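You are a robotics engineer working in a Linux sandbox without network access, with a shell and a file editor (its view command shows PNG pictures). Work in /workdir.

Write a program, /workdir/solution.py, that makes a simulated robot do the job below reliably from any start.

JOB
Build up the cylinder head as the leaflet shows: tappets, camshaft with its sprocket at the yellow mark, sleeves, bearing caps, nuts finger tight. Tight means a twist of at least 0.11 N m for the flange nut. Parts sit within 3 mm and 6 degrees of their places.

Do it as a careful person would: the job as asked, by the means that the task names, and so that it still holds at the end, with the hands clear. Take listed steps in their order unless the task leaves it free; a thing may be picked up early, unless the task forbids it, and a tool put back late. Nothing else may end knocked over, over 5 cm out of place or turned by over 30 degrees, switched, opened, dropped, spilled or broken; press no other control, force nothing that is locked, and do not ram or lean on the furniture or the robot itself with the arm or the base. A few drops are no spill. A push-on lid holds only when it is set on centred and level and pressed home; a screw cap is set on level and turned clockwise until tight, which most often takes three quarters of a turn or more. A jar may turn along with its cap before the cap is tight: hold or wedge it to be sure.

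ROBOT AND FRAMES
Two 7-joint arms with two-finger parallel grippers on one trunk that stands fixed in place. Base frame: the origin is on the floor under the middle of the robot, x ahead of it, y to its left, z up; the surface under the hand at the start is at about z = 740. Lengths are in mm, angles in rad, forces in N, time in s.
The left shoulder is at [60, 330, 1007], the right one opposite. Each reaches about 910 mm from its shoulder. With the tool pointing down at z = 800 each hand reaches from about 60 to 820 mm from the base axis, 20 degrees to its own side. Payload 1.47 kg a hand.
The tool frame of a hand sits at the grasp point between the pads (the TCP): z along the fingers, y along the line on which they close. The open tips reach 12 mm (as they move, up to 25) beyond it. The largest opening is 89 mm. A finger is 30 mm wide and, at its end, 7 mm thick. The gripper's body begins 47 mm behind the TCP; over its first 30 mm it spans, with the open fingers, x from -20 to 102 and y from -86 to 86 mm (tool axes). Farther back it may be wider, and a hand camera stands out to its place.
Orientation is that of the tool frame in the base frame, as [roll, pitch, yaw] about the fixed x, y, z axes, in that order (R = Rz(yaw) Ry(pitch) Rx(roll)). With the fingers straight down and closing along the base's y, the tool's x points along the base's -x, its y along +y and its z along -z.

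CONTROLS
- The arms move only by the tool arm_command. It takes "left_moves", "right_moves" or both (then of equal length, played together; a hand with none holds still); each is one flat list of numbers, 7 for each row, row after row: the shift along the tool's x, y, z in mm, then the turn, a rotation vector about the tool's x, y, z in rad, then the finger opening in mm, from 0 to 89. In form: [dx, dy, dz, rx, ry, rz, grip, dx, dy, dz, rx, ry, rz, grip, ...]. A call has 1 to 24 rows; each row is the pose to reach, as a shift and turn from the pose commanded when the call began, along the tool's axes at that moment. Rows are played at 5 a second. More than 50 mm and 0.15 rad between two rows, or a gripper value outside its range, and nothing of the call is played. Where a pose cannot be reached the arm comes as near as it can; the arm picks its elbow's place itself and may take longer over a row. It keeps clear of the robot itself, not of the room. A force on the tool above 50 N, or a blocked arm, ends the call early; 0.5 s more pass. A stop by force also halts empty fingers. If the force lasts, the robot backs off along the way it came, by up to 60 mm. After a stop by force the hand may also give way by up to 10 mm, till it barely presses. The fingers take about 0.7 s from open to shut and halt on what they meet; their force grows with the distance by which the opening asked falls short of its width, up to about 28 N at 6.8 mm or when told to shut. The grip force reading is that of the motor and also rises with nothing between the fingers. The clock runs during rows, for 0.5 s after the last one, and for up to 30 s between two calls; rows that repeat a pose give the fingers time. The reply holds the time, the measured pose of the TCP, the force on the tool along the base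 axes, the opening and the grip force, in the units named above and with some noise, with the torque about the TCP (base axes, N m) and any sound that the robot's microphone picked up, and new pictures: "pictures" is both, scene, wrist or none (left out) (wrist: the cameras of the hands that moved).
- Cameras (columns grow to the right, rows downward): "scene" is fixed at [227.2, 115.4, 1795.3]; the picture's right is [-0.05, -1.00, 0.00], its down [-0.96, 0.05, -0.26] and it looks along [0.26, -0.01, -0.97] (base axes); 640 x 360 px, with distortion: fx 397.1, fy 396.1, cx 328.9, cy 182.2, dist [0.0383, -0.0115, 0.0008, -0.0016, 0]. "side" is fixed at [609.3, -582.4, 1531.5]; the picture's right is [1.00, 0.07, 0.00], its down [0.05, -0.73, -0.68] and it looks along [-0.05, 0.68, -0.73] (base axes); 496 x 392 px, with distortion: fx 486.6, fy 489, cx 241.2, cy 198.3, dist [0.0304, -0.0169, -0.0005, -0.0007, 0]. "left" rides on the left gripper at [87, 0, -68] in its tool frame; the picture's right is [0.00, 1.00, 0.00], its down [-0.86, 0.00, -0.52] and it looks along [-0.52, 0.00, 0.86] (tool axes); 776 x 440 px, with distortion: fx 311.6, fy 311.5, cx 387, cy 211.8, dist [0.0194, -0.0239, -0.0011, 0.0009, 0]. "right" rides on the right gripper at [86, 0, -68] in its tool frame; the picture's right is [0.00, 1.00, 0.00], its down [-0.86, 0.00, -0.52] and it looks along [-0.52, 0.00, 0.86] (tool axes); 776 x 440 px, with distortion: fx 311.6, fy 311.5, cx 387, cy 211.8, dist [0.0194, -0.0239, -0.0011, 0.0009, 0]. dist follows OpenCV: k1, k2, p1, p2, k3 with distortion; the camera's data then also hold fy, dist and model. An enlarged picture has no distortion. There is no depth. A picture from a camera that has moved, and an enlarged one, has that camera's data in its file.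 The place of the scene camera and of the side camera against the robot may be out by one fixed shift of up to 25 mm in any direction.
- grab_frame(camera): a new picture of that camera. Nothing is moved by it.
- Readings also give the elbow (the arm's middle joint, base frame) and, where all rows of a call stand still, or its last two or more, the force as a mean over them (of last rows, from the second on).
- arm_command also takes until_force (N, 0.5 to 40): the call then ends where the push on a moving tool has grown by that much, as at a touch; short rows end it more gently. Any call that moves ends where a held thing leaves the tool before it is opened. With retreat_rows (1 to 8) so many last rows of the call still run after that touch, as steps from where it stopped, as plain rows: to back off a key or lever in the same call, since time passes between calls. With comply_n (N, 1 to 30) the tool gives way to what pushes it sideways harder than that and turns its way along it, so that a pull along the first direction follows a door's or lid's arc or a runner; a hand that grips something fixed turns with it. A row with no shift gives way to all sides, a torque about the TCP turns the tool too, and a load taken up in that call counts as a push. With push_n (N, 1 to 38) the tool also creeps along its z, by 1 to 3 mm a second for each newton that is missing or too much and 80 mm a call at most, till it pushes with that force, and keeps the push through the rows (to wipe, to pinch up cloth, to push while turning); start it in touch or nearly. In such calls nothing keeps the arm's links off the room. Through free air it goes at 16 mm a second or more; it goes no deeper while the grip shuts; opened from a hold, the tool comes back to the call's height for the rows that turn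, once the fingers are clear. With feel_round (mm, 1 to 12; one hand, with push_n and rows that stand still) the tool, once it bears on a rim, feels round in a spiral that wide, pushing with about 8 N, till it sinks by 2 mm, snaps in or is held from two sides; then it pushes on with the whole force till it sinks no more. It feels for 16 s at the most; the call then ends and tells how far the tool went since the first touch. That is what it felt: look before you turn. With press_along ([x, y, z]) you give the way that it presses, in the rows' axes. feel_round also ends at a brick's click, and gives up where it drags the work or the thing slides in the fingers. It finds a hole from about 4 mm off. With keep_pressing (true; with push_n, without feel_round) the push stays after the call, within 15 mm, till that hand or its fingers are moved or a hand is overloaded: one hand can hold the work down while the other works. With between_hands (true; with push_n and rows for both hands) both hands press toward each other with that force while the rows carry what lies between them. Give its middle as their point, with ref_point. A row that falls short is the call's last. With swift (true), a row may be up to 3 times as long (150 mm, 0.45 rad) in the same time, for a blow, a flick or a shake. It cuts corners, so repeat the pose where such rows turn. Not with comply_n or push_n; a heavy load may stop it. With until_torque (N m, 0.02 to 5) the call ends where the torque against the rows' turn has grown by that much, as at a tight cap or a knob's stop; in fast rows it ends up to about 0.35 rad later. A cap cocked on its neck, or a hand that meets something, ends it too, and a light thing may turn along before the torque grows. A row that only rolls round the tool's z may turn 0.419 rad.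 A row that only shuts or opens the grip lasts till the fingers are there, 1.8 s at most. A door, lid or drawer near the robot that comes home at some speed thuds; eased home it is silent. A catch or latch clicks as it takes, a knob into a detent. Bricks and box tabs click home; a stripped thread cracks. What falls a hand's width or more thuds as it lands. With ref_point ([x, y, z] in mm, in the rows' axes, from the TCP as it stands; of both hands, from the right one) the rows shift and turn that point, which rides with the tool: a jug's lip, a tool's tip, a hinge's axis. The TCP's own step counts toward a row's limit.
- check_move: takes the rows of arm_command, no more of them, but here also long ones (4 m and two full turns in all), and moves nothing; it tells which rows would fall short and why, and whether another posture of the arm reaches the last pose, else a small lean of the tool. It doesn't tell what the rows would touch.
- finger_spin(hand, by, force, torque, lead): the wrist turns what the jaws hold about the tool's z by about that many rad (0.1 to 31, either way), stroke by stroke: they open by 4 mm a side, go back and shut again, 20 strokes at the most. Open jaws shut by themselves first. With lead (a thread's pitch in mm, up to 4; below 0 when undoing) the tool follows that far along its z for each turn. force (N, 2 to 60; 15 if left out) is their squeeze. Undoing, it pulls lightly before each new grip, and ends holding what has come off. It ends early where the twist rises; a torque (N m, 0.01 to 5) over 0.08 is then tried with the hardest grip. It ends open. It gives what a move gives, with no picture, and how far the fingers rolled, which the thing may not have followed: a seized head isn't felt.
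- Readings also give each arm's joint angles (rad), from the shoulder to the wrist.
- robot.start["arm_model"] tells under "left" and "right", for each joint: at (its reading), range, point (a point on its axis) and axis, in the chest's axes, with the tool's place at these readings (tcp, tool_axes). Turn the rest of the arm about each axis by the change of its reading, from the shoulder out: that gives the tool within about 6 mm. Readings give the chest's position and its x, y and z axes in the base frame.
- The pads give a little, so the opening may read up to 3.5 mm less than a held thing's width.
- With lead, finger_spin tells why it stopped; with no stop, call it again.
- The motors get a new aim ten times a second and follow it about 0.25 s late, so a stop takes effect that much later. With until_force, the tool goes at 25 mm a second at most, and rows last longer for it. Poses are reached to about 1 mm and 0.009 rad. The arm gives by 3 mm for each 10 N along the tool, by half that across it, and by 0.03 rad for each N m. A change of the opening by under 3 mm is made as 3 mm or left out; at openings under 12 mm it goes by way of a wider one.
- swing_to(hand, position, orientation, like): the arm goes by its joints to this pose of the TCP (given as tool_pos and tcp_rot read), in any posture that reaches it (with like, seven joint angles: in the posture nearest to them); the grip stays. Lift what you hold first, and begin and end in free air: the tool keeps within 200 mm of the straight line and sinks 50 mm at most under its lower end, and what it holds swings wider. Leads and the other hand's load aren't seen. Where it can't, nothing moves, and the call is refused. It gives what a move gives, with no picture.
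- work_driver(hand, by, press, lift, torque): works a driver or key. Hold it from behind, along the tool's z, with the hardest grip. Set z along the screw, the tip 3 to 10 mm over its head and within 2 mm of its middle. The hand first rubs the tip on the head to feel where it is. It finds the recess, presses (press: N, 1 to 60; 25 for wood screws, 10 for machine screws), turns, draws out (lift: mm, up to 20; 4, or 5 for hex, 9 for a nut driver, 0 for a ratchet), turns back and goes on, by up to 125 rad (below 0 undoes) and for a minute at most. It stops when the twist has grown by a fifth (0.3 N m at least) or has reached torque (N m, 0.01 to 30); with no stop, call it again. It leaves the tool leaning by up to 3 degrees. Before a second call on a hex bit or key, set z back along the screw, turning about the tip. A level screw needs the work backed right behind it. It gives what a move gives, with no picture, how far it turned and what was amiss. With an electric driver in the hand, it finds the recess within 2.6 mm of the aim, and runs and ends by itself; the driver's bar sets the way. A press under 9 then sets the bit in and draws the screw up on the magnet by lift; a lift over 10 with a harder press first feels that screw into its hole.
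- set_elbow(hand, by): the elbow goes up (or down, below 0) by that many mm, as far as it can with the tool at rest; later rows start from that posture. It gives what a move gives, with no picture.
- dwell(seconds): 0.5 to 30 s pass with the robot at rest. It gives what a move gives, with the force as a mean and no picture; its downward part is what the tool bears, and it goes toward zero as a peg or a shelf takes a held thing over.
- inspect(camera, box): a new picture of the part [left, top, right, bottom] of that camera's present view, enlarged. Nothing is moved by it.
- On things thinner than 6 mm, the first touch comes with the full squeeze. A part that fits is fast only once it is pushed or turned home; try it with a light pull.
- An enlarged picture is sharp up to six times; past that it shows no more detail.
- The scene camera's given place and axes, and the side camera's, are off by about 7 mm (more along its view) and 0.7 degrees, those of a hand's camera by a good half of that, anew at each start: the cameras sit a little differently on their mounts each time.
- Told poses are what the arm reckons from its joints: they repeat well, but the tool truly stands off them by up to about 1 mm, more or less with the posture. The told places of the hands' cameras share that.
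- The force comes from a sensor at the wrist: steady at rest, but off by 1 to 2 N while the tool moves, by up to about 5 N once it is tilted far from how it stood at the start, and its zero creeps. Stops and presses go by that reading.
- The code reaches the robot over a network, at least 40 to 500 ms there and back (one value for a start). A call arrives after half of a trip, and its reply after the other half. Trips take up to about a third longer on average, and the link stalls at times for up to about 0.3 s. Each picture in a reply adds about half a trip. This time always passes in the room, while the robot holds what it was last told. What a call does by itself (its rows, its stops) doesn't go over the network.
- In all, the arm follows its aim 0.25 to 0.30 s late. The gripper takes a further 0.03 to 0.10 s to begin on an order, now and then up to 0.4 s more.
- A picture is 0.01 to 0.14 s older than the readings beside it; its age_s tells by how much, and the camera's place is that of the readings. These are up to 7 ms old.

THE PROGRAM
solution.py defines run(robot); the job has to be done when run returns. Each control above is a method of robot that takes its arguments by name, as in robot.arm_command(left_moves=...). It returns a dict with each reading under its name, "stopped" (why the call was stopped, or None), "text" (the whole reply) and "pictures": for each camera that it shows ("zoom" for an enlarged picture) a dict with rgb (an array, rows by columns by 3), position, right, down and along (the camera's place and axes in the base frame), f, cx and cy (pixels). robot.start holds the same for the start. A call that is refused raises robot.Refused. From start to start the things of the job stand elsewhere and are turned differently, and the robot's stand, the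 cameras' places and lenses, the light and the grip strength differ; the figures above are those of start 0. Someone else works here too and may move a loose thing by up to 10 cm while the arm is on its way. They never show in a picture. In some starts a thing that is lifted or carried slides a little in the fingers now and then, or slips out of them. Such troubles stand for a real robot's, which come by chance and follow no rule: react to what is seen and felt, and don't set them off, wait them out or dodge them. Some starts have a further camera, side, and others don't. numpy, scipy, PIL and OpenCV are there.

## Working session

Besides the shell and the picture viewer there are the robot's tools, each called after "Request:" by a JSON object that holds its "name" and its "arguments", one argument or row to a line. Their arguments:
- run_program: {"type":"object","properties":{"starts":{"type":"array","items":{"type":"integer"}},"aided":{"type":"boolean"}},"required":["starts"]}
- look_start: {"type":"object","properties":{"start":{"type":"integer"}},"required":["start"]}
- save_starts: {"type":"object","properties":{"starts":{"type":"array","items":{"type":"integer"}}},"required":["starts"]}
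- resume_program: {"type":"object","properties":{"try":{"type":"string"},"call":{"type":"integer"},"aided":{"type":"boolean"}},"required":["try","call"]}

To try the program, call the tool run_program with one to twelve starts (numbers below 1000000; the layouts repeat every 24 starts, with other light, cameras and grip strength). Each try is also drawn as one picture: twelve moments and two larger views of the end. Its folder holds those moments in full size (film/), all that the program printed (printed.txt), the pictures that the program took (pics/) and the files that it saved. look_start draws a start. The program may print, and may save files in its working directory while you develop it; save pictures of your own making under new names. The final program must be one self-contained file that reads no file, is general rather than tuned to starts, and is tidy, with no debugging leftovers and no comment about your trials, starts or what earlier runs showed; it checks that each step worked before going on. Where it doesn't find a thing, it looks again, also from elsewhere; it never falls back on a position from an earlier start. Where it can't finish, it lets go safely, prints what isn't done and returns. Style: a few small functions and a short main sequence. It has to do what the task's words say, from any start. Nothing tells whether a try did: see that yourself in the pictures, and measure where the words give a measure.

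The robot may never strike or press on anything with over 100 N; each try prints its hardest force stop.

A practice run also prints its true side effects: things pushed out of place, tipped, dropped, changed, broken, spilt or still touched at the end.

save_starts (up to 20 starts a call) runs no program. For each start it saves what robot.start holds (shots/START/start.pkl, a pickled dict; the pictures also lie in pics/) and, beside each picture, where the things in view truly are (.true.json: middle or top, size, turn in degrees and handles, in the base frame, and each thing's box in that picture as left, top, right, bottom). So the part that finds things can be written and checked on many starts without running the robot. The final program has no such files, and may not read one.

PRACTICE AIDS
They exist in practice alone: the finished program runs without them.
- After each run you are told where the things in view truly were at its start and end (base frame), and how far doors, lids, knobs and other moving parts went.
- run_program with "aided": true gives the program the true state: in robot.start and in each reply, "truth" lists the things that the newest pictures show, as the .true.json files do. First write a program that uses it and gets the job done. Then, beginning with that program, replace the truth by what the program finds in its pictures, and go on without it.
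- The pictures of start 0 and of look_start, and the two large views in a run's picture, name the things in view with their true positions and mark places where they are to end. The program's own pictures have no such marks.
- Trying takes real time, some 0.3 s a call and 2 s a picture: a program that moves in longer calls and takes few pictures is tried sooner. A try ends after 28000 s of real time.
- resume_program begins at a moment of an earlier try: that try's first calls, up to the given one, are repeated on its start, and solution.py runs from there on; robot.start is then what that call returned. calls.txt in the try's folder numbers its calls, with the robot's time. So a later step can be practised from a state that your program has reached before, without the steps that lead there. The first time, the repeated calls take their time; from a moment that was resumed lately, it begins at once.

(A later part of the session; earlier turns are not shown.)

Request:
{"name": "run_program", "arguments": {
  "starts": [24,25,26,27,28,29,30,31,32,34,35,68]
}}

```text
start 24: the program ran to its end; ended at 1772 s after 713 calls; force stops 0; side effects: none; picture: runs/037_start24/film.png
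truly, at the start (base frame, mm): small tappet middle [468.0, 260.0, 754.0], turned 34.0 degrees; large tappet middle [439.0, 50.0, 754.0], turned 5.0 degrees; large tappet middle [467.0, -10.0, 754.0], turned -71.0 degrees; small tappet middle [419.0, 204.0, 754.0], turned -128.0 degrees; small tappet middle [472.0, 105.0, 754.0], turned -176.0 degrees; large tappet middle [500.0, -145.0, 754.0], turned -95.0 degrees; camshaft middle [544.0, 51.0, 774.0], turned -87.0 degrees; dowel sleeve middle [457.0, 325.0, 748.0], turned -48.0 degrees; bearing cap middle [615.0, 351.0, 750.0], turned -121.0 degrees; dowel sleeve middle [555.0, 277.0, 748.0], turned 46.0 degrees; bearing cap middle [747.0, 364.0, 750.0], turned 74.0 degrees; flange nut middle [615.0, -173.0, 746.0], turned 3.0 degrees; flange nut middle [611.0, -133.0, 746.0], turned -50.0 degrees; flange nut middle [670.0, -209.0, 746.0], turned -29.0 degrees; flange nut middle [590.0, -211.0, 746.0], turned 65.0 degrees; camshaft rest middle [542.0, 67.0, 757.0], turned -87.0 degrees
truly, at the end (base frame, mm): small tappet middle [680.0, 9.0, 815.0], turned 77.0 degrees; large tappet middle [681.0, -29.0, 815.0], turned -42.0 degrees; large tappet middle [677.0, 109.0, 815.0], turned -118.0 degrees; small tappet middle [673.0, 209.0, 815.0], turned 174.0 degrees; small tappet middle [677.0, 71.0, 815.0], turned 47.0 degrees; large tappet middle [675.0, 170.0, 815.0], turned -115.0 degrees; camshaft middle [678.0, 74.0, 850.0], turned -88.0 degrees; dowel sleeve middle [653.0, 39.0, 853.0], turned 34.0 degrees; bearing cap middle [676.0, 140.0, 860.0], turned -89.0 degrees; dowel sleeve middle [650.0, 139.0, 853.0], turned 48.0 degrees; bearing cap middle [679.0, 40.0, 860.0], turned -88.0 degrees; flange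 nut middle [650.0, 139.0, 877.0], turned -27.0 degrees; flange nut middle [702.0, 140.0, 877.0], turned -27.0 degrees; flange nut middle [653.0, 39.0, 877.0], turned 23.0 degrees; flange nut middle [705.0, 40.0, 877.0], turned 83.0 degrees; plug boot middle [452.0, -327.0, 749.0], turned -178.0 degrees
TROUBLE 116 pick a part has been moved
real 3076 s

start 25: the program ran to its end; ended at 1651 s after 715 calls; force stops 0; side effects: none; picture: runs/037_start25/film.png
truly, at the start (base frame, mm): small tappet middle [458.0, 168.0, 754.0], turned -21.0 degrees; large tappet middle [477.0, -54.0, 754.0], turned -102.0 degrees; large tappet middle [510.0, -229.0, 754.0], turned -111.0 degrees; small tappet middle [475.0, 92.0, 754.0], turned -133.0 degrees; small tappet middle [475.0, 16.0, 754.0], turned -159.0 degrees; large tappet middle [451.0, -239.0, 754.0], turned -104.0 degrees; camshaft middle [546.0, -7.0, 774.0], turned -89.0 degrees; dowel sleeve middle [555.0, 260.0, 748.0], turned -161.0 degrees; bearing cap middle [614.0, 304.0, 750.0], turned 85.0 degrees; dowel sleeve middle [515.0, 221.0, 748.0], turned -95.0 degrees; bearing cap middle [636.0, 236.0, 750.0], turned 73.0 degrees; flange nut middle [624.0, -197.0, 746.0], turned -157.0 degrees; flange nut middle [745.0, -246.0, 746.0], turned 91.0 degrees; flange nut middle [636.0, -315.0, 746.0], turned -16.0 degrees; flange nut middle [776.0, -197.0, 746.0], turned 158.0 degrees; camshaft rest middle [545.0, 9.0, 757.0], turned -89.0 degrees
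truly, at the end (base frame, mm): small tappet middle [677.0, 115.0, 815.0], turned -78.0 degrees; large tappet middle [681.0, 15.0, 815.0], turned 160.0 degrees; large tappet middle [687.0, -123.0, 815.0], turned -46.0 degrees; small tappet middle [683.0, -23.0, 815.0], turned -41.0 degrees; small tappet middle [686.0, -85.0, 815.0], turned -42.0 degrees; large tappet middle [678.0, 77.0, 815.0], turned -141.0 degrees; camshaft middle [683.0, -20.0, 850.0], turned -88.0 degrees; dowel sleeve middle [654.0, 45.0, 853.0], turned -144.0 degrees; bearing cap middle [685.0, -54.0, 860.0], turned -88.0 degrees; dowel sleeve middle [658.0, -55.0, 853.0], turned -74.0 degrees; bearing cap middle [680.0, 46.0, 860.0], turned -87.0 degrees; flange nut middle [706.0, 47.0, 877.0], turned -89.0 degrees; flange nut middle [654.0, 45.0, 877.0], turned 144.0 degrees; flange nut middle [710.0, -53.0, 877.0], turned -44.0 degrees; flange nut middle [658.0, -55.0, 877.0], turned 134.0 degrees; plug boot middle [462.0, -424.0, 749.0], turned -178.0 degrees
real 2812 s

start 26: the program ran to its end; ended at 1732 s after 745 calls; force stops 0; side effects: none; picture: runs/037_start26/film.png
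truly, at the start (base frame, mm): small tappet middle [441.0, 132.0, 754.0], turned -34.0 degrees; large tappet middle [443.0, -82.0, 754.0], turned -90.0 degrees; large tappet middle [464.0, -171.0, 754.0], turned -111.0 degrees; small tappet middle [501.0, 126.0, 754.0], turned -94.0 degrees; small tappet middle [460.0, 74.0, 754.0], turned 4.0 degrees; large tappet middle [471.0, -258.0, 754.0], turned -14.0 degrees; camshaft middle [554.0, -64.0, 774.0], turned -99.0 degrees; dowel sleeve middle [465.0, 218.0, 748.0], turned -65.0 degrees; bearing cap middle [591.0, 226.0, 750.0], turned -54.0 degrees; dowel sleeve middle [539.0, 160.0, 748.0], turned -108.0 degrees; bearing cap middle [718.0, 198.0, 750.0], turned -169.0 degrees; flange nut middle [564.0, -255.0, 746.0], turned -68.0 degrees; flange nut middle [726.0, -283.0, 746.0], turned -132.0 degrees; flange nut middle [620.0, -390.0, 746.0], turned -173.0 degrees; flange nut middle [634.0, -331.0, 746.0], turned -79.0 degrees; camshaft rest middle [556.0, -48.0, 757.0], turned -99.0 degrees
truly, at the end (base frame, mm): small tappet middle [694.0, 60.0, 815.0], turned 0.0 degrees; large tappet middle [690.0, -40.0, 815.0], turned 24.0 degrees; large tappet middle [693.0, 22.0, 815.0], turned 164.0 degrees; small tappet middle [689.0, -78.0, 815.0], turned -57.0 degrees; small tappet middle [686.0, -140.0, 815.0], turned 43.0 degrees; large tappet middle [684.0, -178.0, 815.0], turned 42.0 degrees; camshaft middle [688.0, -74.0, 850.0], turned -93.0 degrees; bearing cap middle [687.0, -109.0, 860.0], turned -93.0 degrees; dowel sleeve middle [666.0, -7.0, 853.0], turned -166.0 degrees; bearing cap middle [692.0, -9.0, 860.0], turned -93.0 degrees; flange nut middle [717.0, -10.0, 877.0], turned 84.0 degrees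; flange nut middle [713.0, -110.0, 877.0], turned -162.0 degrees; flange nut middle [661.0, -108.0, 877.0], turned -170.0 degrees; flange nut middle [665.0, -8.0, 877.0], turned -100.0 degrees; plug boot middle [434.0, -458.0, 749.0], turned 177.0 degrees; plug boot middle [472.0, -460.0, 749.0], turned -3.0 degrees
TROUBLE 76 pick a part has been moved
real 3038 s

start 27: the program ran to its end; ended at 1764 s after 749 calls; force stops 0; side effects: none; picture: runs/037_start27/film.png
truly, at the start (base frame, mm): small tappet middle [418.0, 199.0, 754.0], turned 176.0 degrees; large tappet middle [383.0, -56.0, 754.0], turned -93.0 degrees; large tappet middle [395.0, -120.0, 754.0], turned -94.0 degrees; small tappet middle [420.0, 142.0, 754.0], turned -103.0 degrees; small tappet middle [387.0, 28.0, 754.0], turned 73.0 degrees; large tappet middle [370.0, -208.0, 754.0], turned -116.0 degrees; camshaft middle [488.0, -43.0, 774.0], turned -97.0 degrees; dowel sleeve middle [443.0, 272.0, 748.0], turned -118.0 degrees; bearing cap middle [746.0, 221.0, 750.0], turned 162.0 degrees; dowel sleeve middle [477.0, 238.0, 748.0], turned -124.0 degrees; bearing cap middle [593.0, 222.0, 750.0], turned -87.0 degrees; flange nut middle [572.0, -223.0, 746.0], turned -64.0 degrees; flange nut middle [705.0, -224.0, 746.0], turned 36.0 degrees; flange nut middle [612.0, -304.0, 746.0], turned 17.0 degrees; flange nut middle [476.0, -307.0, 746.0], turned -168.0 degrees; camshaft rest middle [490.0, -27.0, 757.0], turned -97.0 degrees
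truly, at the end (base frame, mm): small tappet middle [624.0, 101.0, 815.0], turned -114.0 degrees; large tappet middle [622.0, 63.0, 815.0], turned -136.0 degrees; large tappet middle [620.0, 0.0, 815.0], turned -138.0 degrees; small tappet middle [619.0, -37.0, 815.0], turned -65.0 degrees; small tappet middle [616.0, -99.0, 815.0], turned 112.0 degrees; large tappet middle [615.0, -137.0, 815.0], turned 176.0 degrees; camshaft middle [619.0, -35.0, 850.0], turned -92.0 degrees; dowel sleeve middle [592.0, -67.0, 853.0], turned 153.0 degrees; bearing cap middle [617.0, -68.0, 860.0], turned -92.0 degrees; dowel sleeve middle [596.0, 33.0, 853.0], turned -173.0 degrees; bearing cap middle [622.0, 32.0, 860.0], turned -92.0 degrees; flange nut middle [643.0, -69.0, 877.0], turned 79.0 degrees; flange nut middle [647.0, 31.0, 877.0], turned 26.0 degrees; flange nut middle [591.0, -67.0, 877.0], turned -51.0 degrees; flange nut middle [596.0, 33.0, 877.0], turned -91.0 degrees; plug boot middle [365.0, -418.0, 749.0], turned 178.0 degrees
real 3084 s

start 28: the program ran to its end; ended at 1650 s after 723 calls; force stops 0; side effects: none; picture: runs/037_start28/film.png
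truly, at the start (base frame, mm): small tappet middle [458.0, 161.0, 754.0], turned 2.0 degrees; large tappet middle [465.0, -25.0, 754.0], turned 150.0 degrees; large tappet middle [539.0, -205.0, 754.0], turned -76.0 degrees; small tappet middle [423.0, 81.0, 754.0], turned 74.0 degrees; small tappet middle [482.0, 93.0, 754.0], turned -16.0 degrees; large tappet middle [464.0, -154.0, 754.0], turned 51.0 degrees; camshaft middle [576.0, -9.0, 774.0], turned -84.0 degrees; dowel sleeve middle [491.0, 279.0, 748.0], turned 35.0 degrees; bearing cap middle [752.0, 256.0, 750.0], turned -13.0 degrees; dowel sleeve middle [526.0, 227.0, 748.0], turned -1.0 degrees; bearing cap middle [660.0, 268.0, 750.0], turned 156.0 degrees; flange nut middle [614.0, -209.0, 746.0], turned 131.0 degrees; flange nut middle [824.0, -245.0, 746.0], turned -152.0 degrees; flange nut middle [546.0, -300.0, 746.0], turned 147.0 degrees; flange nut middle [759.0, -314.0, 746.0], turned -105.0 degrees; camshaft rest middle [574.0, 7.0, 757.0], turned -84.0 degrees
truly, at the end (base frame, mm): small tappet middle [707.0, -79.0, 815.0], turned 17.0 degrees; large tappet middle [709.0, -117.0, 815.0], turned 114.0 degrees; large tappet middle [704.0, 21.0, 815.0], turned -99.0 degrees; small tappet middle [701.0, 120.0, 815.0], turned -65.0 degrees; small tappet middle [705.0, -17.0, 815.0], turned -147.0 degrees; large tappet middle [702.0, 83.0, 815.0], turned 3.0 degrees; camshaft middle [705.0, -15.0, 850.0], turned -88.0 degrees; dowel sleeve middle [680.0, -49.0, 853.0], turned -32.0 degrees; bearing cap middle [706.0, -48.0, 860.0], turned -89.0 degrees; dowel sleeve middle [677.0, 51.0, 853.0], turned -16.0 degrees; bearing cap middle [703.0, 51.0, 860.0], turned -88.0 degrees;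 flange nut middle [729.0, 53.0, 877.0], turned 160.0 degrees; flange nut middle [677.0, 51.0, 877.0], turned -96.0 degrees; flange nut middle [732.0, -47.0, 877.0], turned 79.0 degrees; flange nut middle [680.0, -49.0, 877.0], turned -47.0 degrees; plug boot middle [481.0, -416.0, 749.0], turned -178.0 degrees
real 2812 s

start 29: the program ran to its end; ended at 1679 s after 735 calls; force stops 0; side effects: none; picture: runs/037_start29/film.png
truly, at the start (base frame, mm): small tappet middle [617.0, 214.0, 754.0], turned 116.0 degrees; large tappet middle [469.0, -71.0, 754.0], turned -30.0 degrees; large tappet middle [452.0, -162.0, 754.0], turned -70.0 degrees; small tappet middle [478.0, 161.0, 754.0], turned -101.0 degrees; small tappet middle [478.0, 0.0, 754.0], turned 61.0 degrees; large tappet middle [471.0, -252.0, 754.0], turned -144.0 degrees; camshaft middle [571.0, -59.0, 774.0], turned -91.0 degrees; dowel sleeve middle [564.0, 234.0, 748.0], turned 80.0 degrees; bearing cap middle [704.0, 223.0, 750.0], turned -128.0 degrees; dowel sleeve middle [462.0, 100.0, 748.0], turned -120.0 degrees; bearing cap middle [739.0, 160.0, 750.0], turned -82.0 degrees; flange nut middle [642.0, -276.0, 746.0], turned -129.0 degrees; flange nut middle [718.0, -242.0, 746.0], turned -154.0 degrees; flange nut middle [584.0, -252.0, 746.0], turned -43.0 degrees; flange nut middle [670.0, -323.0, 746.0], turned -42.0 degrees; camshaft rest middle [570.0, -43.0, 757.0], turned -91.0 degrees
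truly, at the end (base frame, mm): small tappet middle [698.0, 83.0, 815.0], turned -4.0 degrees; large tappet middle [696.0, -17.0, 815.0], turned 112.0 degrees; large tappet middle [697.0, 45.0, 815.0], turned -123.0 degrees; small tappet middle [695.0, -55.0, 815.0], turned -64.0 degrees; small tappet middle [693.0, -117.0, 815.0], turned -180.0 degrees; large tappet middle [693.0, -155.0, 815.0], turned -85.0 degrees; camshaft middle [695.0, -51.0, 850.0], turned -91.0 degrees; dowel sleeve middle [669.0, -85.0, 853.0], turned 29.0 degrees; bearing cap middle [697.0, 14.0, 860.0], turned -91.0 degrees; dowel sleeve middle [671.0, 15.0, 854.0], turned -62.0 degrees; bearing cap middle [695.0, -85.0, 860.0], turned -92.0 degrees; flange nut middle [671.0, 15.0, 877.0], turned -100.0 degrees; flange nut middle [723.0, 13.0, 877.0], turned -92.0 degrees; flange nut middle [720.0, -87.0, 877.0], turned 74.0 degrees; flange nut middle [668.0, -85.0, 877.0], turned 10.0 degrees; plug boot middle [448.0, -440.0, 749.0], turned 179.0 degrees
real 2880 s

start 30: the program ran to its end; ended at 649 s after 304 calls; force stops 0; side effects: none; picture: runs/037_start30/film.png
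truly, at the start (base frame, mm): small tappet middle [443.0, 110.0, 754.0], turned -67.0 degrees; large tappet middle [425.0, -74.0, 754.0], turned 167.0 degrees; large tappet middle [459.0, -134.0, 754.0], turned -88.0 degrees; small tappet middle [433.0, 56.0, 754.0], turned -95.0 degrees; small tappet middle [461.0, -10.0, 754.0], turned 135.0 degrees; large tappet middle [505.0, -186.0, 754.0], turned 29.0 degrees; camshaft middle [539.0, 8.0, 774.0], turned -87.0 degrees; dowel sleeve middle [453.0, 183.0, 748.0], turned 44.0 degrees; bearing cap middle [598.0, 236.0, 750.0], turned -142.0 degrees; dowel sleeve middle [498.0, 249.0, 748.0], turned 56.0 degrees; bearing cap middle [675.0, 234.0, 750.0], turned -163.0 degrees; flange nut middle [523.0, -239.0, 746.0], turned -83.0 degrees; flange nut middle [616.0, -239.0, 746.0], turned -176.0 degrees; flange nut middle [554.0, -322.0, 746.0], turned 149.0 degrees; flange nut middle [692.0, -238.0, 746.0], turned -176.0 degrees; camshaft rest middle [537.0, 24.0, 757.0], turned -87.0 degrees
truly, at the end (base frame, mm): small tappet middle [686.0, -50.0, 815.0], turned -77.0 degrees; large tappet middle [690.0, -150.0, 815.0], turned -153.0 degrees; large tappet middle [684.0, 50.0, 815.0], turned -98.0 degrees; small tappet middle [683.0, 88.0, 815.0], turned 138.0 degrees; small tappet middle [688.0, -112.0, 815.0], turned -172.0 degrees; large tappet middle [685.0, -12.0, 815.0], turned 10.0 degrees; camshaft middle [686.0, -47.0, 850.0], turned -88.0 degrees; dowel sleeve middle [658.0, 18.0, 858.0], turned -7.0 degrees; bearing cap middle [598.0, 236.0, 750.0], turned -142.0 degrees; dowel sleeve middle [498.0, 249.0, 748.0], turned 56.0 degrees; bearing cap middle [675.0, 234.0, 750.0], turned -163.0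 degrees; flange nut middle [523.0, -239.0, 746.0], turned -83.0 degrees; flange nut middle [616.0, -239.0, 746.0], turned -176.0 degrees; flange nut middle [554.0, -322.0, 746.0], turned 149.0 degrees; flange nut middle [430.0, -9.0, 746.0], turned 34.0 degrees; plug boot middle [461.0, -448.0, 749.0], turned -178.0 degrees
TROUBLE 300 mount the sleeve is not home
Stopped: the sleeve is not home. Not done: sleeve, sleeve, bearing cap, bearing cap, nut, nut, nut, nut
real 1099 s

start 31: the program ran to its end; ended at 1683 s after 772 calls; force stops 0; side effects: none; picture: runs/037_start31/film.png
truly, at the start (base frame, mm): small tappet middle [503.0, 33.0, 754.0], turned -78.0 degrees; large tappet middle [390.0, -132.0, 754.0], turned -67.0 degrees; large tappet middle [408.0, -206.0, 754.0], turned -105.0 degrees; small tappet middle [473.0, 139.0, 754.0], turned 63.0 degrees; small tappet middle [395.0, -39.0, 754.0], turned -83.0 degrees; large tappet middle [497.0, -388.0, 754.0], turned 72.0 degrees; camshaft middle [496.0, -163.0, 774.0], turned -92.0 degrees; dowel sleeve middle [580.0, 210.0, 748.0], turned -132.0 degrees; bearing cap middle [659.0, 211.0, 750.0], turned -49.0 degrees; dowel sleeve middle [396.0, 15.0, 748.0], turned 164.0 degrees; bearing cap middle [705.0, 108.0, 750.0], turned -91.0 degrees; flange nut middle [585.0, -371.0, 746.0], turned -160.0 degrees; flange nut middle [621.0, -305.0, 746.0], turned 22.0 degrees; flange nut middle [583.0, -485.0, 746.0], turned 162.0 degrees; flange nut middle [637.0, -387.0, 746.0], turned 10.0 degrees; camshaft rest middle [496.0, -147.0, 757.0], turned -92.0 degrees
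truly, at the end (base frame, mm): small tappet middle [642.0, -105.0, 815.0], turned -38.0 degrees; large tappet middle [641.0, -68.0, 815.0], turned -9.0 degrees; large tappet middle [640.0, -6.0, 815.0], turned -134.0 degrees; small tappet middle [642.0, -168.0, 815.0], turned 101.0 degrees; small tappet middle [640.0, 33.0, 815.0], turned -111.0 degrees; large tappet middle [643.0, -206.0, 815.0], turned 155.0 degrees; camshaft middle [642.0, -103.0, 850.0], turned -89.0 degrees; dowel sleeve middle [616.0, -137.0, 853.0], turned 123.0 degrees; bearing cap middle [641.0, -36.0, 860.0], turned -90.0 degrees; dowel sleeve middle [615.0, -37.0, 853.0], turned 112.0 degrees; bearing cap middle [642.0, -136.0, 860.0], turned -90.0 degrees; flange nut middle [668.0, -136.0, 877.0], turned -161.0 degrees; flange nut middle [667.0, -36.0, 877.0], turned 150.0 degrees; flange nut middle [615.0, -37.0, 877.0], turned 142.0 degrees; flange nut middle [616.0, -137.0, 877.0], turned -49.0 degrees; plug boot middle [409.0, -499.0, 749.0], turned -179.0 degrees
TROUBLE 563 pick the fingers met something above the nut
real 2927 s

start 32: the program ran to its end; ended at 1242 s after 604 calls; force stops 0; side effects: none; picture: runs/037_start32/film.png
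truly, at the start (base frame, mm): small tappet middle [474.0, 70.0, 754.0], turned -139.0 degrees; large tappet middle [457.0, -163.0, 754.0], turned 167.0 degrees; large tappet middle [399.0, -191.0, 754.0], turned -6.0 degrees; small tappet middle [427.0, -13.0, 754.0], turned 68.0 degrees; small tappet middle [475.0, -95.0, 754.0], turned -97.0 degrees; large tappet middle [464.0, -267.0, 754.0], turned -53.0 degrees; camshaft middle [548.0, -72.0, 774.0], turned -87.0 degrees; dowel sleeve middle [541.0, 193.0, 748.0], turned 114.0 degrees; bearing cap middle [697.0, 171.0, 750.0], turned 76.0 degrees; dowel sleeve middle [556.0, 137.0, 748.0], turned 115.0 degrees; bearing cap middle [698.0, 113.0, 750.0], turned -63.0 degrees; flange nut middle [576.0, -278.0, 746.0], turned 19.0 degrees; flange nut middle [702.0, -337.0, 746.0], turned 46.0 degrees; flange nut middle [531.0, -266.0, 746.0], turned -73.0 degrees; flange nut middle [644.0, -487.0, 746.0], turned -9.0 degrees; camshaft rest middle [546.0, -57.0, 757.0], turned -87.0 degrees
truly, at the end (base frame, mm): small tappet middle [675.0, -181.0, 815.0], turned -87.0 degrees; large tappet middle [676.0, -81.0, 815.0], turned -123.0 degrees; large tappet middle [674.0, -219.0, 815.0], turned 43.0 degrees; small tappet middle [677.0, 19.0, 815.0], turned 108.0 degrees; small tappet middle [675.0, -119.0, 815.0], turned -37.0 degrees; large tappet middle [676.0, -19.0, 815.0], turned -48.0 degrees; camshaft middle [675.0, -116.0, 850.0], turned -91.0 degrees; dowel sleeve middle [649.0, -150.0, 853.0], turned 96.0 degrees; bearing cap middle [676.0, -150.0, 861.0], turned -91.0 degrees; dowel sleeve middle [650.0, -49.0, 853.0], turned 73.0 degrees; bearing cap middle [677.0, -50.0, 860.0], turned -91.0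 degrees; flange nut middle [702.0, -50.0, 877.0], turned -41.0 degrees; flange nut middle [701.0, -150.0, 877.0], turned 78.0 degrees; flange nut middle [598.0, -105.0, 748.0], turned -115.0 degrees; flange nut middle [644.0, -487.0, 746.0], turned -9.0 degrees; plug boot middle [434.0, -508.0, 749.0], turned 179.0 degrees
TROUBLE 400 screw_down the fingers lost the nut
TROUBLE 550 screw_down the fingers lost the nut
TROUBLE 566 screw_down the fingers lost the nut
TROUBLE 582 screw_down the fingers lost the nut
TROUBLE 598 screw_down the fingers lost the nut
TROUBLE 600 tighten the nut does not get tight
Stopped: the nut does not get tight. Not done: nut, nut
real 2100 s

start 34: the program ran to its end; ended at 1669 s after 722 calls; force stops 0; side effects: none; picture: runs/037_start34/film.png
truly, at the start (base frame, mm): small tappet middle [439.0, 256.0, 754.0], turned 9.0 degrees; large tappet middle [419.0, -14.0, 754.0], turned -94.0 degrees; large tappet middle [395.0, -74.0, 754.0], turned 12.0 degrees; small tappet middle [550.0, 195.0, 754.0], turned -70.0 degrees; small tappet middle [441.0, 135.0, 754.0], turned 105.0 degrees; large tappet middle [490.0, -268.0, 754.0], turned -87.0 degrees; camshaft middle [517.0, -42.0, 774.0], turned -90.0 degrees; dowel sleeve middle [494.0, 300.0, 748.0], turned -50.0 degrees; bearing cap middle [580.0, 273.0, 750.0], turned 80.0 degrees; dowel sleeve middle [427.0, 178.0, 748.0], turned -136.0 degrees; bearing cap middle [765.0, 229.0, 750.0], turned -129.0 degrees; flange nut middle [585.0, -244.0, 746.0], turned -130.0 degrees; flange nut middle [699.0, -262.0, 746.0], turned 178.0 degrees; flange nut middle [617.0, -321.0, 746.0], turned 73.0 degrees; flange nut middle [780.0, -306.0, 746.0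], turned -163.0 degrees; camshaft rest middle [517.0, -26.0, 757.0], turned -90.0 degrees
truly, at the end (base frame, mm): small tappet middle [675.0, 116.0, 815.0], turned -63.0 degrees; large tappet middle [670.0, 16.0, 815.0], turned -67.0 degrees; large tappet middle [673.0, 78.0, 815.0], turned -30.0 degrees; small tappet middle [665.0, -84.0, 815.0], turned -13.0 degrees; small tappet middle [668.0, -22.0, 815.0], turned -157.0 degrees; large tappet middle [663.0, -122.0, 815.0], turned -31.0 degrees; camshaft middle [668.0, -19.0, 850.0], turned -93.0 degrees; dowel sleeve middle [641.0, -52.0, 853.0], turned 12.0 degrees; bearing cap middle [667.0, -53.0, 860.0], turned -93.0 degrees; dowel sleeve middle [646.0, 48.0, 853.0], turned -102.0 degrees; bearing cap middle [671.0, 47.0, 860.0], turned -93.0 degrees; flange nut middle [697.0, 46.0, 877.0], turned 19.0 degrees; flange nut middle [641.0, -52.0, 877.0], turned -164.0 degrees; flange nut middle [692.0, -54.0, 877.0], turned 25.0 degrees; flange nut middle [645.0, 48.0, 877.0], turned -90.0 degrees; plug boot middle [412.0, -401.0, 749.0], turned 177.0 degrees
TROUBLE 58 pick a part has been moved
TROUBLE 65 pick a part has been moved
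real 2898 s

start 35: the program ran to its end; ended at 1848 s after 741 calls; force stops 0; side effects: none; picture: runs/037_start35/film.png
truly, at the start (base frame, mm): small tappet middle [490.0, 261.0, 754.0], turned 18.0 degrees; large tappet middle [495.0, 101.0, 754.0], turned -92.0 degrees; large tappet middle [485.0, -144.0, 754.0], turned 19.0 degrees; small tappet middle [462.0, 177.0, 754.0], turned -142.0 degrees; small tappet middle [474.0, 46.0, 754.0], turned -117.0 degrees; large tappet middle [492.0, -236.0, 754.0], turned -35.0 degrees; camshaft middle [562.0, 33.0, 774.0], turned -94.0 degrees; dowel sleeve middle [484.0, 343.0, 748.0], turned -150.0 degrees; bearing cap middle [776.0, 295.0, 750.0], turned -80.0 degrees; dowel sleeve middle [595.0, 270.0, 748.0], turned -118.0 degrees; bearing cap middle [716.0, 247.0, 750.0], turned 78.0 degrees; flange nut middle [476.0, -52.0, 746.0], turned 33.0 degrees; flange nut middle [666.0, -204.0, 746.0], turned 109.0 degrees; flange nut middle [581.0, -249.0, 746.0], turned -40.0 degrees; flange nut middle [619.0, -201.0, 746.0], turned 51.0 degrees; camshaft rest middle [562.0, 49.0, 757.0], turned -94.0 degrees
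truly, at the end (base frame, mm): small tappet middle [688.0, 149.0, 815.0], turned -55.0 degrees; large tappet middle [687.0, 111.0, 815.0], turned -174.0 degrees; large tappet middle [686.0, 49.0, 815.0], turned -47.0 degrees; small tappet middle [683.0, -51.0, 815.0], turned -100.0 degrees; small tappet middle [685.0, 11.0, 815.0], turned 125.0 degrees; large tappet middle [682.0, -89.0, 815.0], turned 113.0 degrees; camshaft middle [685.0, 15.0, 850.0], turned -91.0 degrees; dowel sleeve middle [658.0, -19.0, 853.0], turned -74.0 degrees; bearing cap middle [687.0, 80.0, 860.0], turned -92.0 degrees; dowel sleeve middle [661.0, 80.0, 853.0], turned -109.0 degrees; bearing cap middle [684.0, -20.0, 860.0], turned -91.0 degrees; flange nut middle [713.0, 79.0, 877.0], turned 148.0 degrees; flange nut middle [658.0, -19.0, 877.0], turned 140.0 degrees; flange nut middle [710.0, -21.0, 877.0], turned 81.0 degrees; flange nut middle [661.0, 81.0, 877.0], turned -150.0 degrees; plug boot middle [438.0, -374.0, 749.0], turned 179.0 degrees
TROUBLE 124 insert the left arm was stopped in row 5 (left hand): the held thing left the tool; the commanded pose is now the measured one
real 3187 s

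start 68: the program ran to its end; ended at 1613 s after 714 calls; force stops 0; side effects: none; picture: runs/037_start68/film.png
truly, at the start (base frame, mm): small tappet middle [287.0, 202.0, 754.0], turned -132.0 degrees; large tappet middle [251.0, -107.0, 754.0], turned -65.0 degrees; large tappet middle [273.0, -170.0, 754.0], turned -92.0 degrees; small tappet middle [253.0, 86.0, 754.0], turned -118.0 degrees; small tappet middle [286.0, 27.0, 754.0], turned 133.0 degrees; large tappet middle [289.0, -288.0, 754.0], turned -126.0 degrees; camshaft middle [353.0, -78.0, 774.0], turned -90.0 degrees; dowel sleeve middle [448.0, 248.0, 748.0], turned -2.0 degrees; bearing cap middle [427.0, 170.0, 750.0], turned 119.0 degrees; dowel sleeve middle [243.0, 144.0, 748.0], turned 42.0 degrees; bearing cap middle [540.0, 182.0, 750.0], turned -74.0 degrees; flange nut middle [287.0, -226.0, 746.0], turned 162.0 degrees; flange nut middle [596.0, -140.0, 746.0], turned -21.0 degrees; flange nut middle [389.0, -344.0, 746.0], turned -170.0 degrees; flange nut middle [590.0, -219.0, 746.0], turned 79.0 degrees; camshaft rest middle [352.0, -62.0, 757.0], turned -90.0 degrees
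truly, at the end (base frame, mm): small tappet middle [483.0, 51.0, 815.0], turned -124.0 degrees; large tappet middle [484.0, 13.0, 815.0], turned -82.0 degrees; large tappet middle [484.0, -49.0, 815.0], turned -113.0 degrees; small tappet middle [485.0, -149.0, 815.0], turned -100.0 degrees; small tappet middle [485.0, -87.0, 815.0], turned 164.0 degrees; large tappet middle [486.0, -187.0, 815.0], turned -121.0 degrees; camshaft middle [484.0, -84.0, 850.0], turned -89.0 degrees; dowel sleeve middle [459.0, -118.0, 853.0], turned -28.0 degrees; bearing cap middle [485.0, -117.0, 860.0], turned -90.0 degrees; dowel sleeve middle [458.0, -18.0, 853.0], turned -31.0 degrees; bearing cap middle [484.0, -18.0, 860.0], turned -90.0 degrees; flange nut middle [510.0, -18.0, 877.0], turned -168.0 degrees; flange nut middle [458.0, -18.0, 877.0], turned -48.0 degrees; flange nut middle [459.0, -118.0, 877.0], turned -160.0 degrees; flange nut middle [511.0, -118.0, 877.0], turned -164.0 degrees; plug boot middle [289.0, -480.0, 749.0], turned 0.0 degrees
real 2819 s
```

```bash
cd /workdir && wc -l src/* && ls runs | tail -20
```

```text
  317 src/a_geometry.py
  132 src/b_vision.py
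  214 src/c_hand.py
  269 src/d_parts.py
   16 src/dbg_gather.py
   22 src/dbg_survey.py
  285 src/e_plan.py
  311 src/f_work.py
   36 src/g_main.py
  124 src/zdebug.txt
 1726 total
033_start40
033_start41
033_start43
033_start44
033_start47
034_start44
035_start37
036_start37
037_start24
037_start25
037_start26
037_start27
037_start28
037_start29
037_start30
037_start31
037_start32
037_start34
037_start35
037_start68
```

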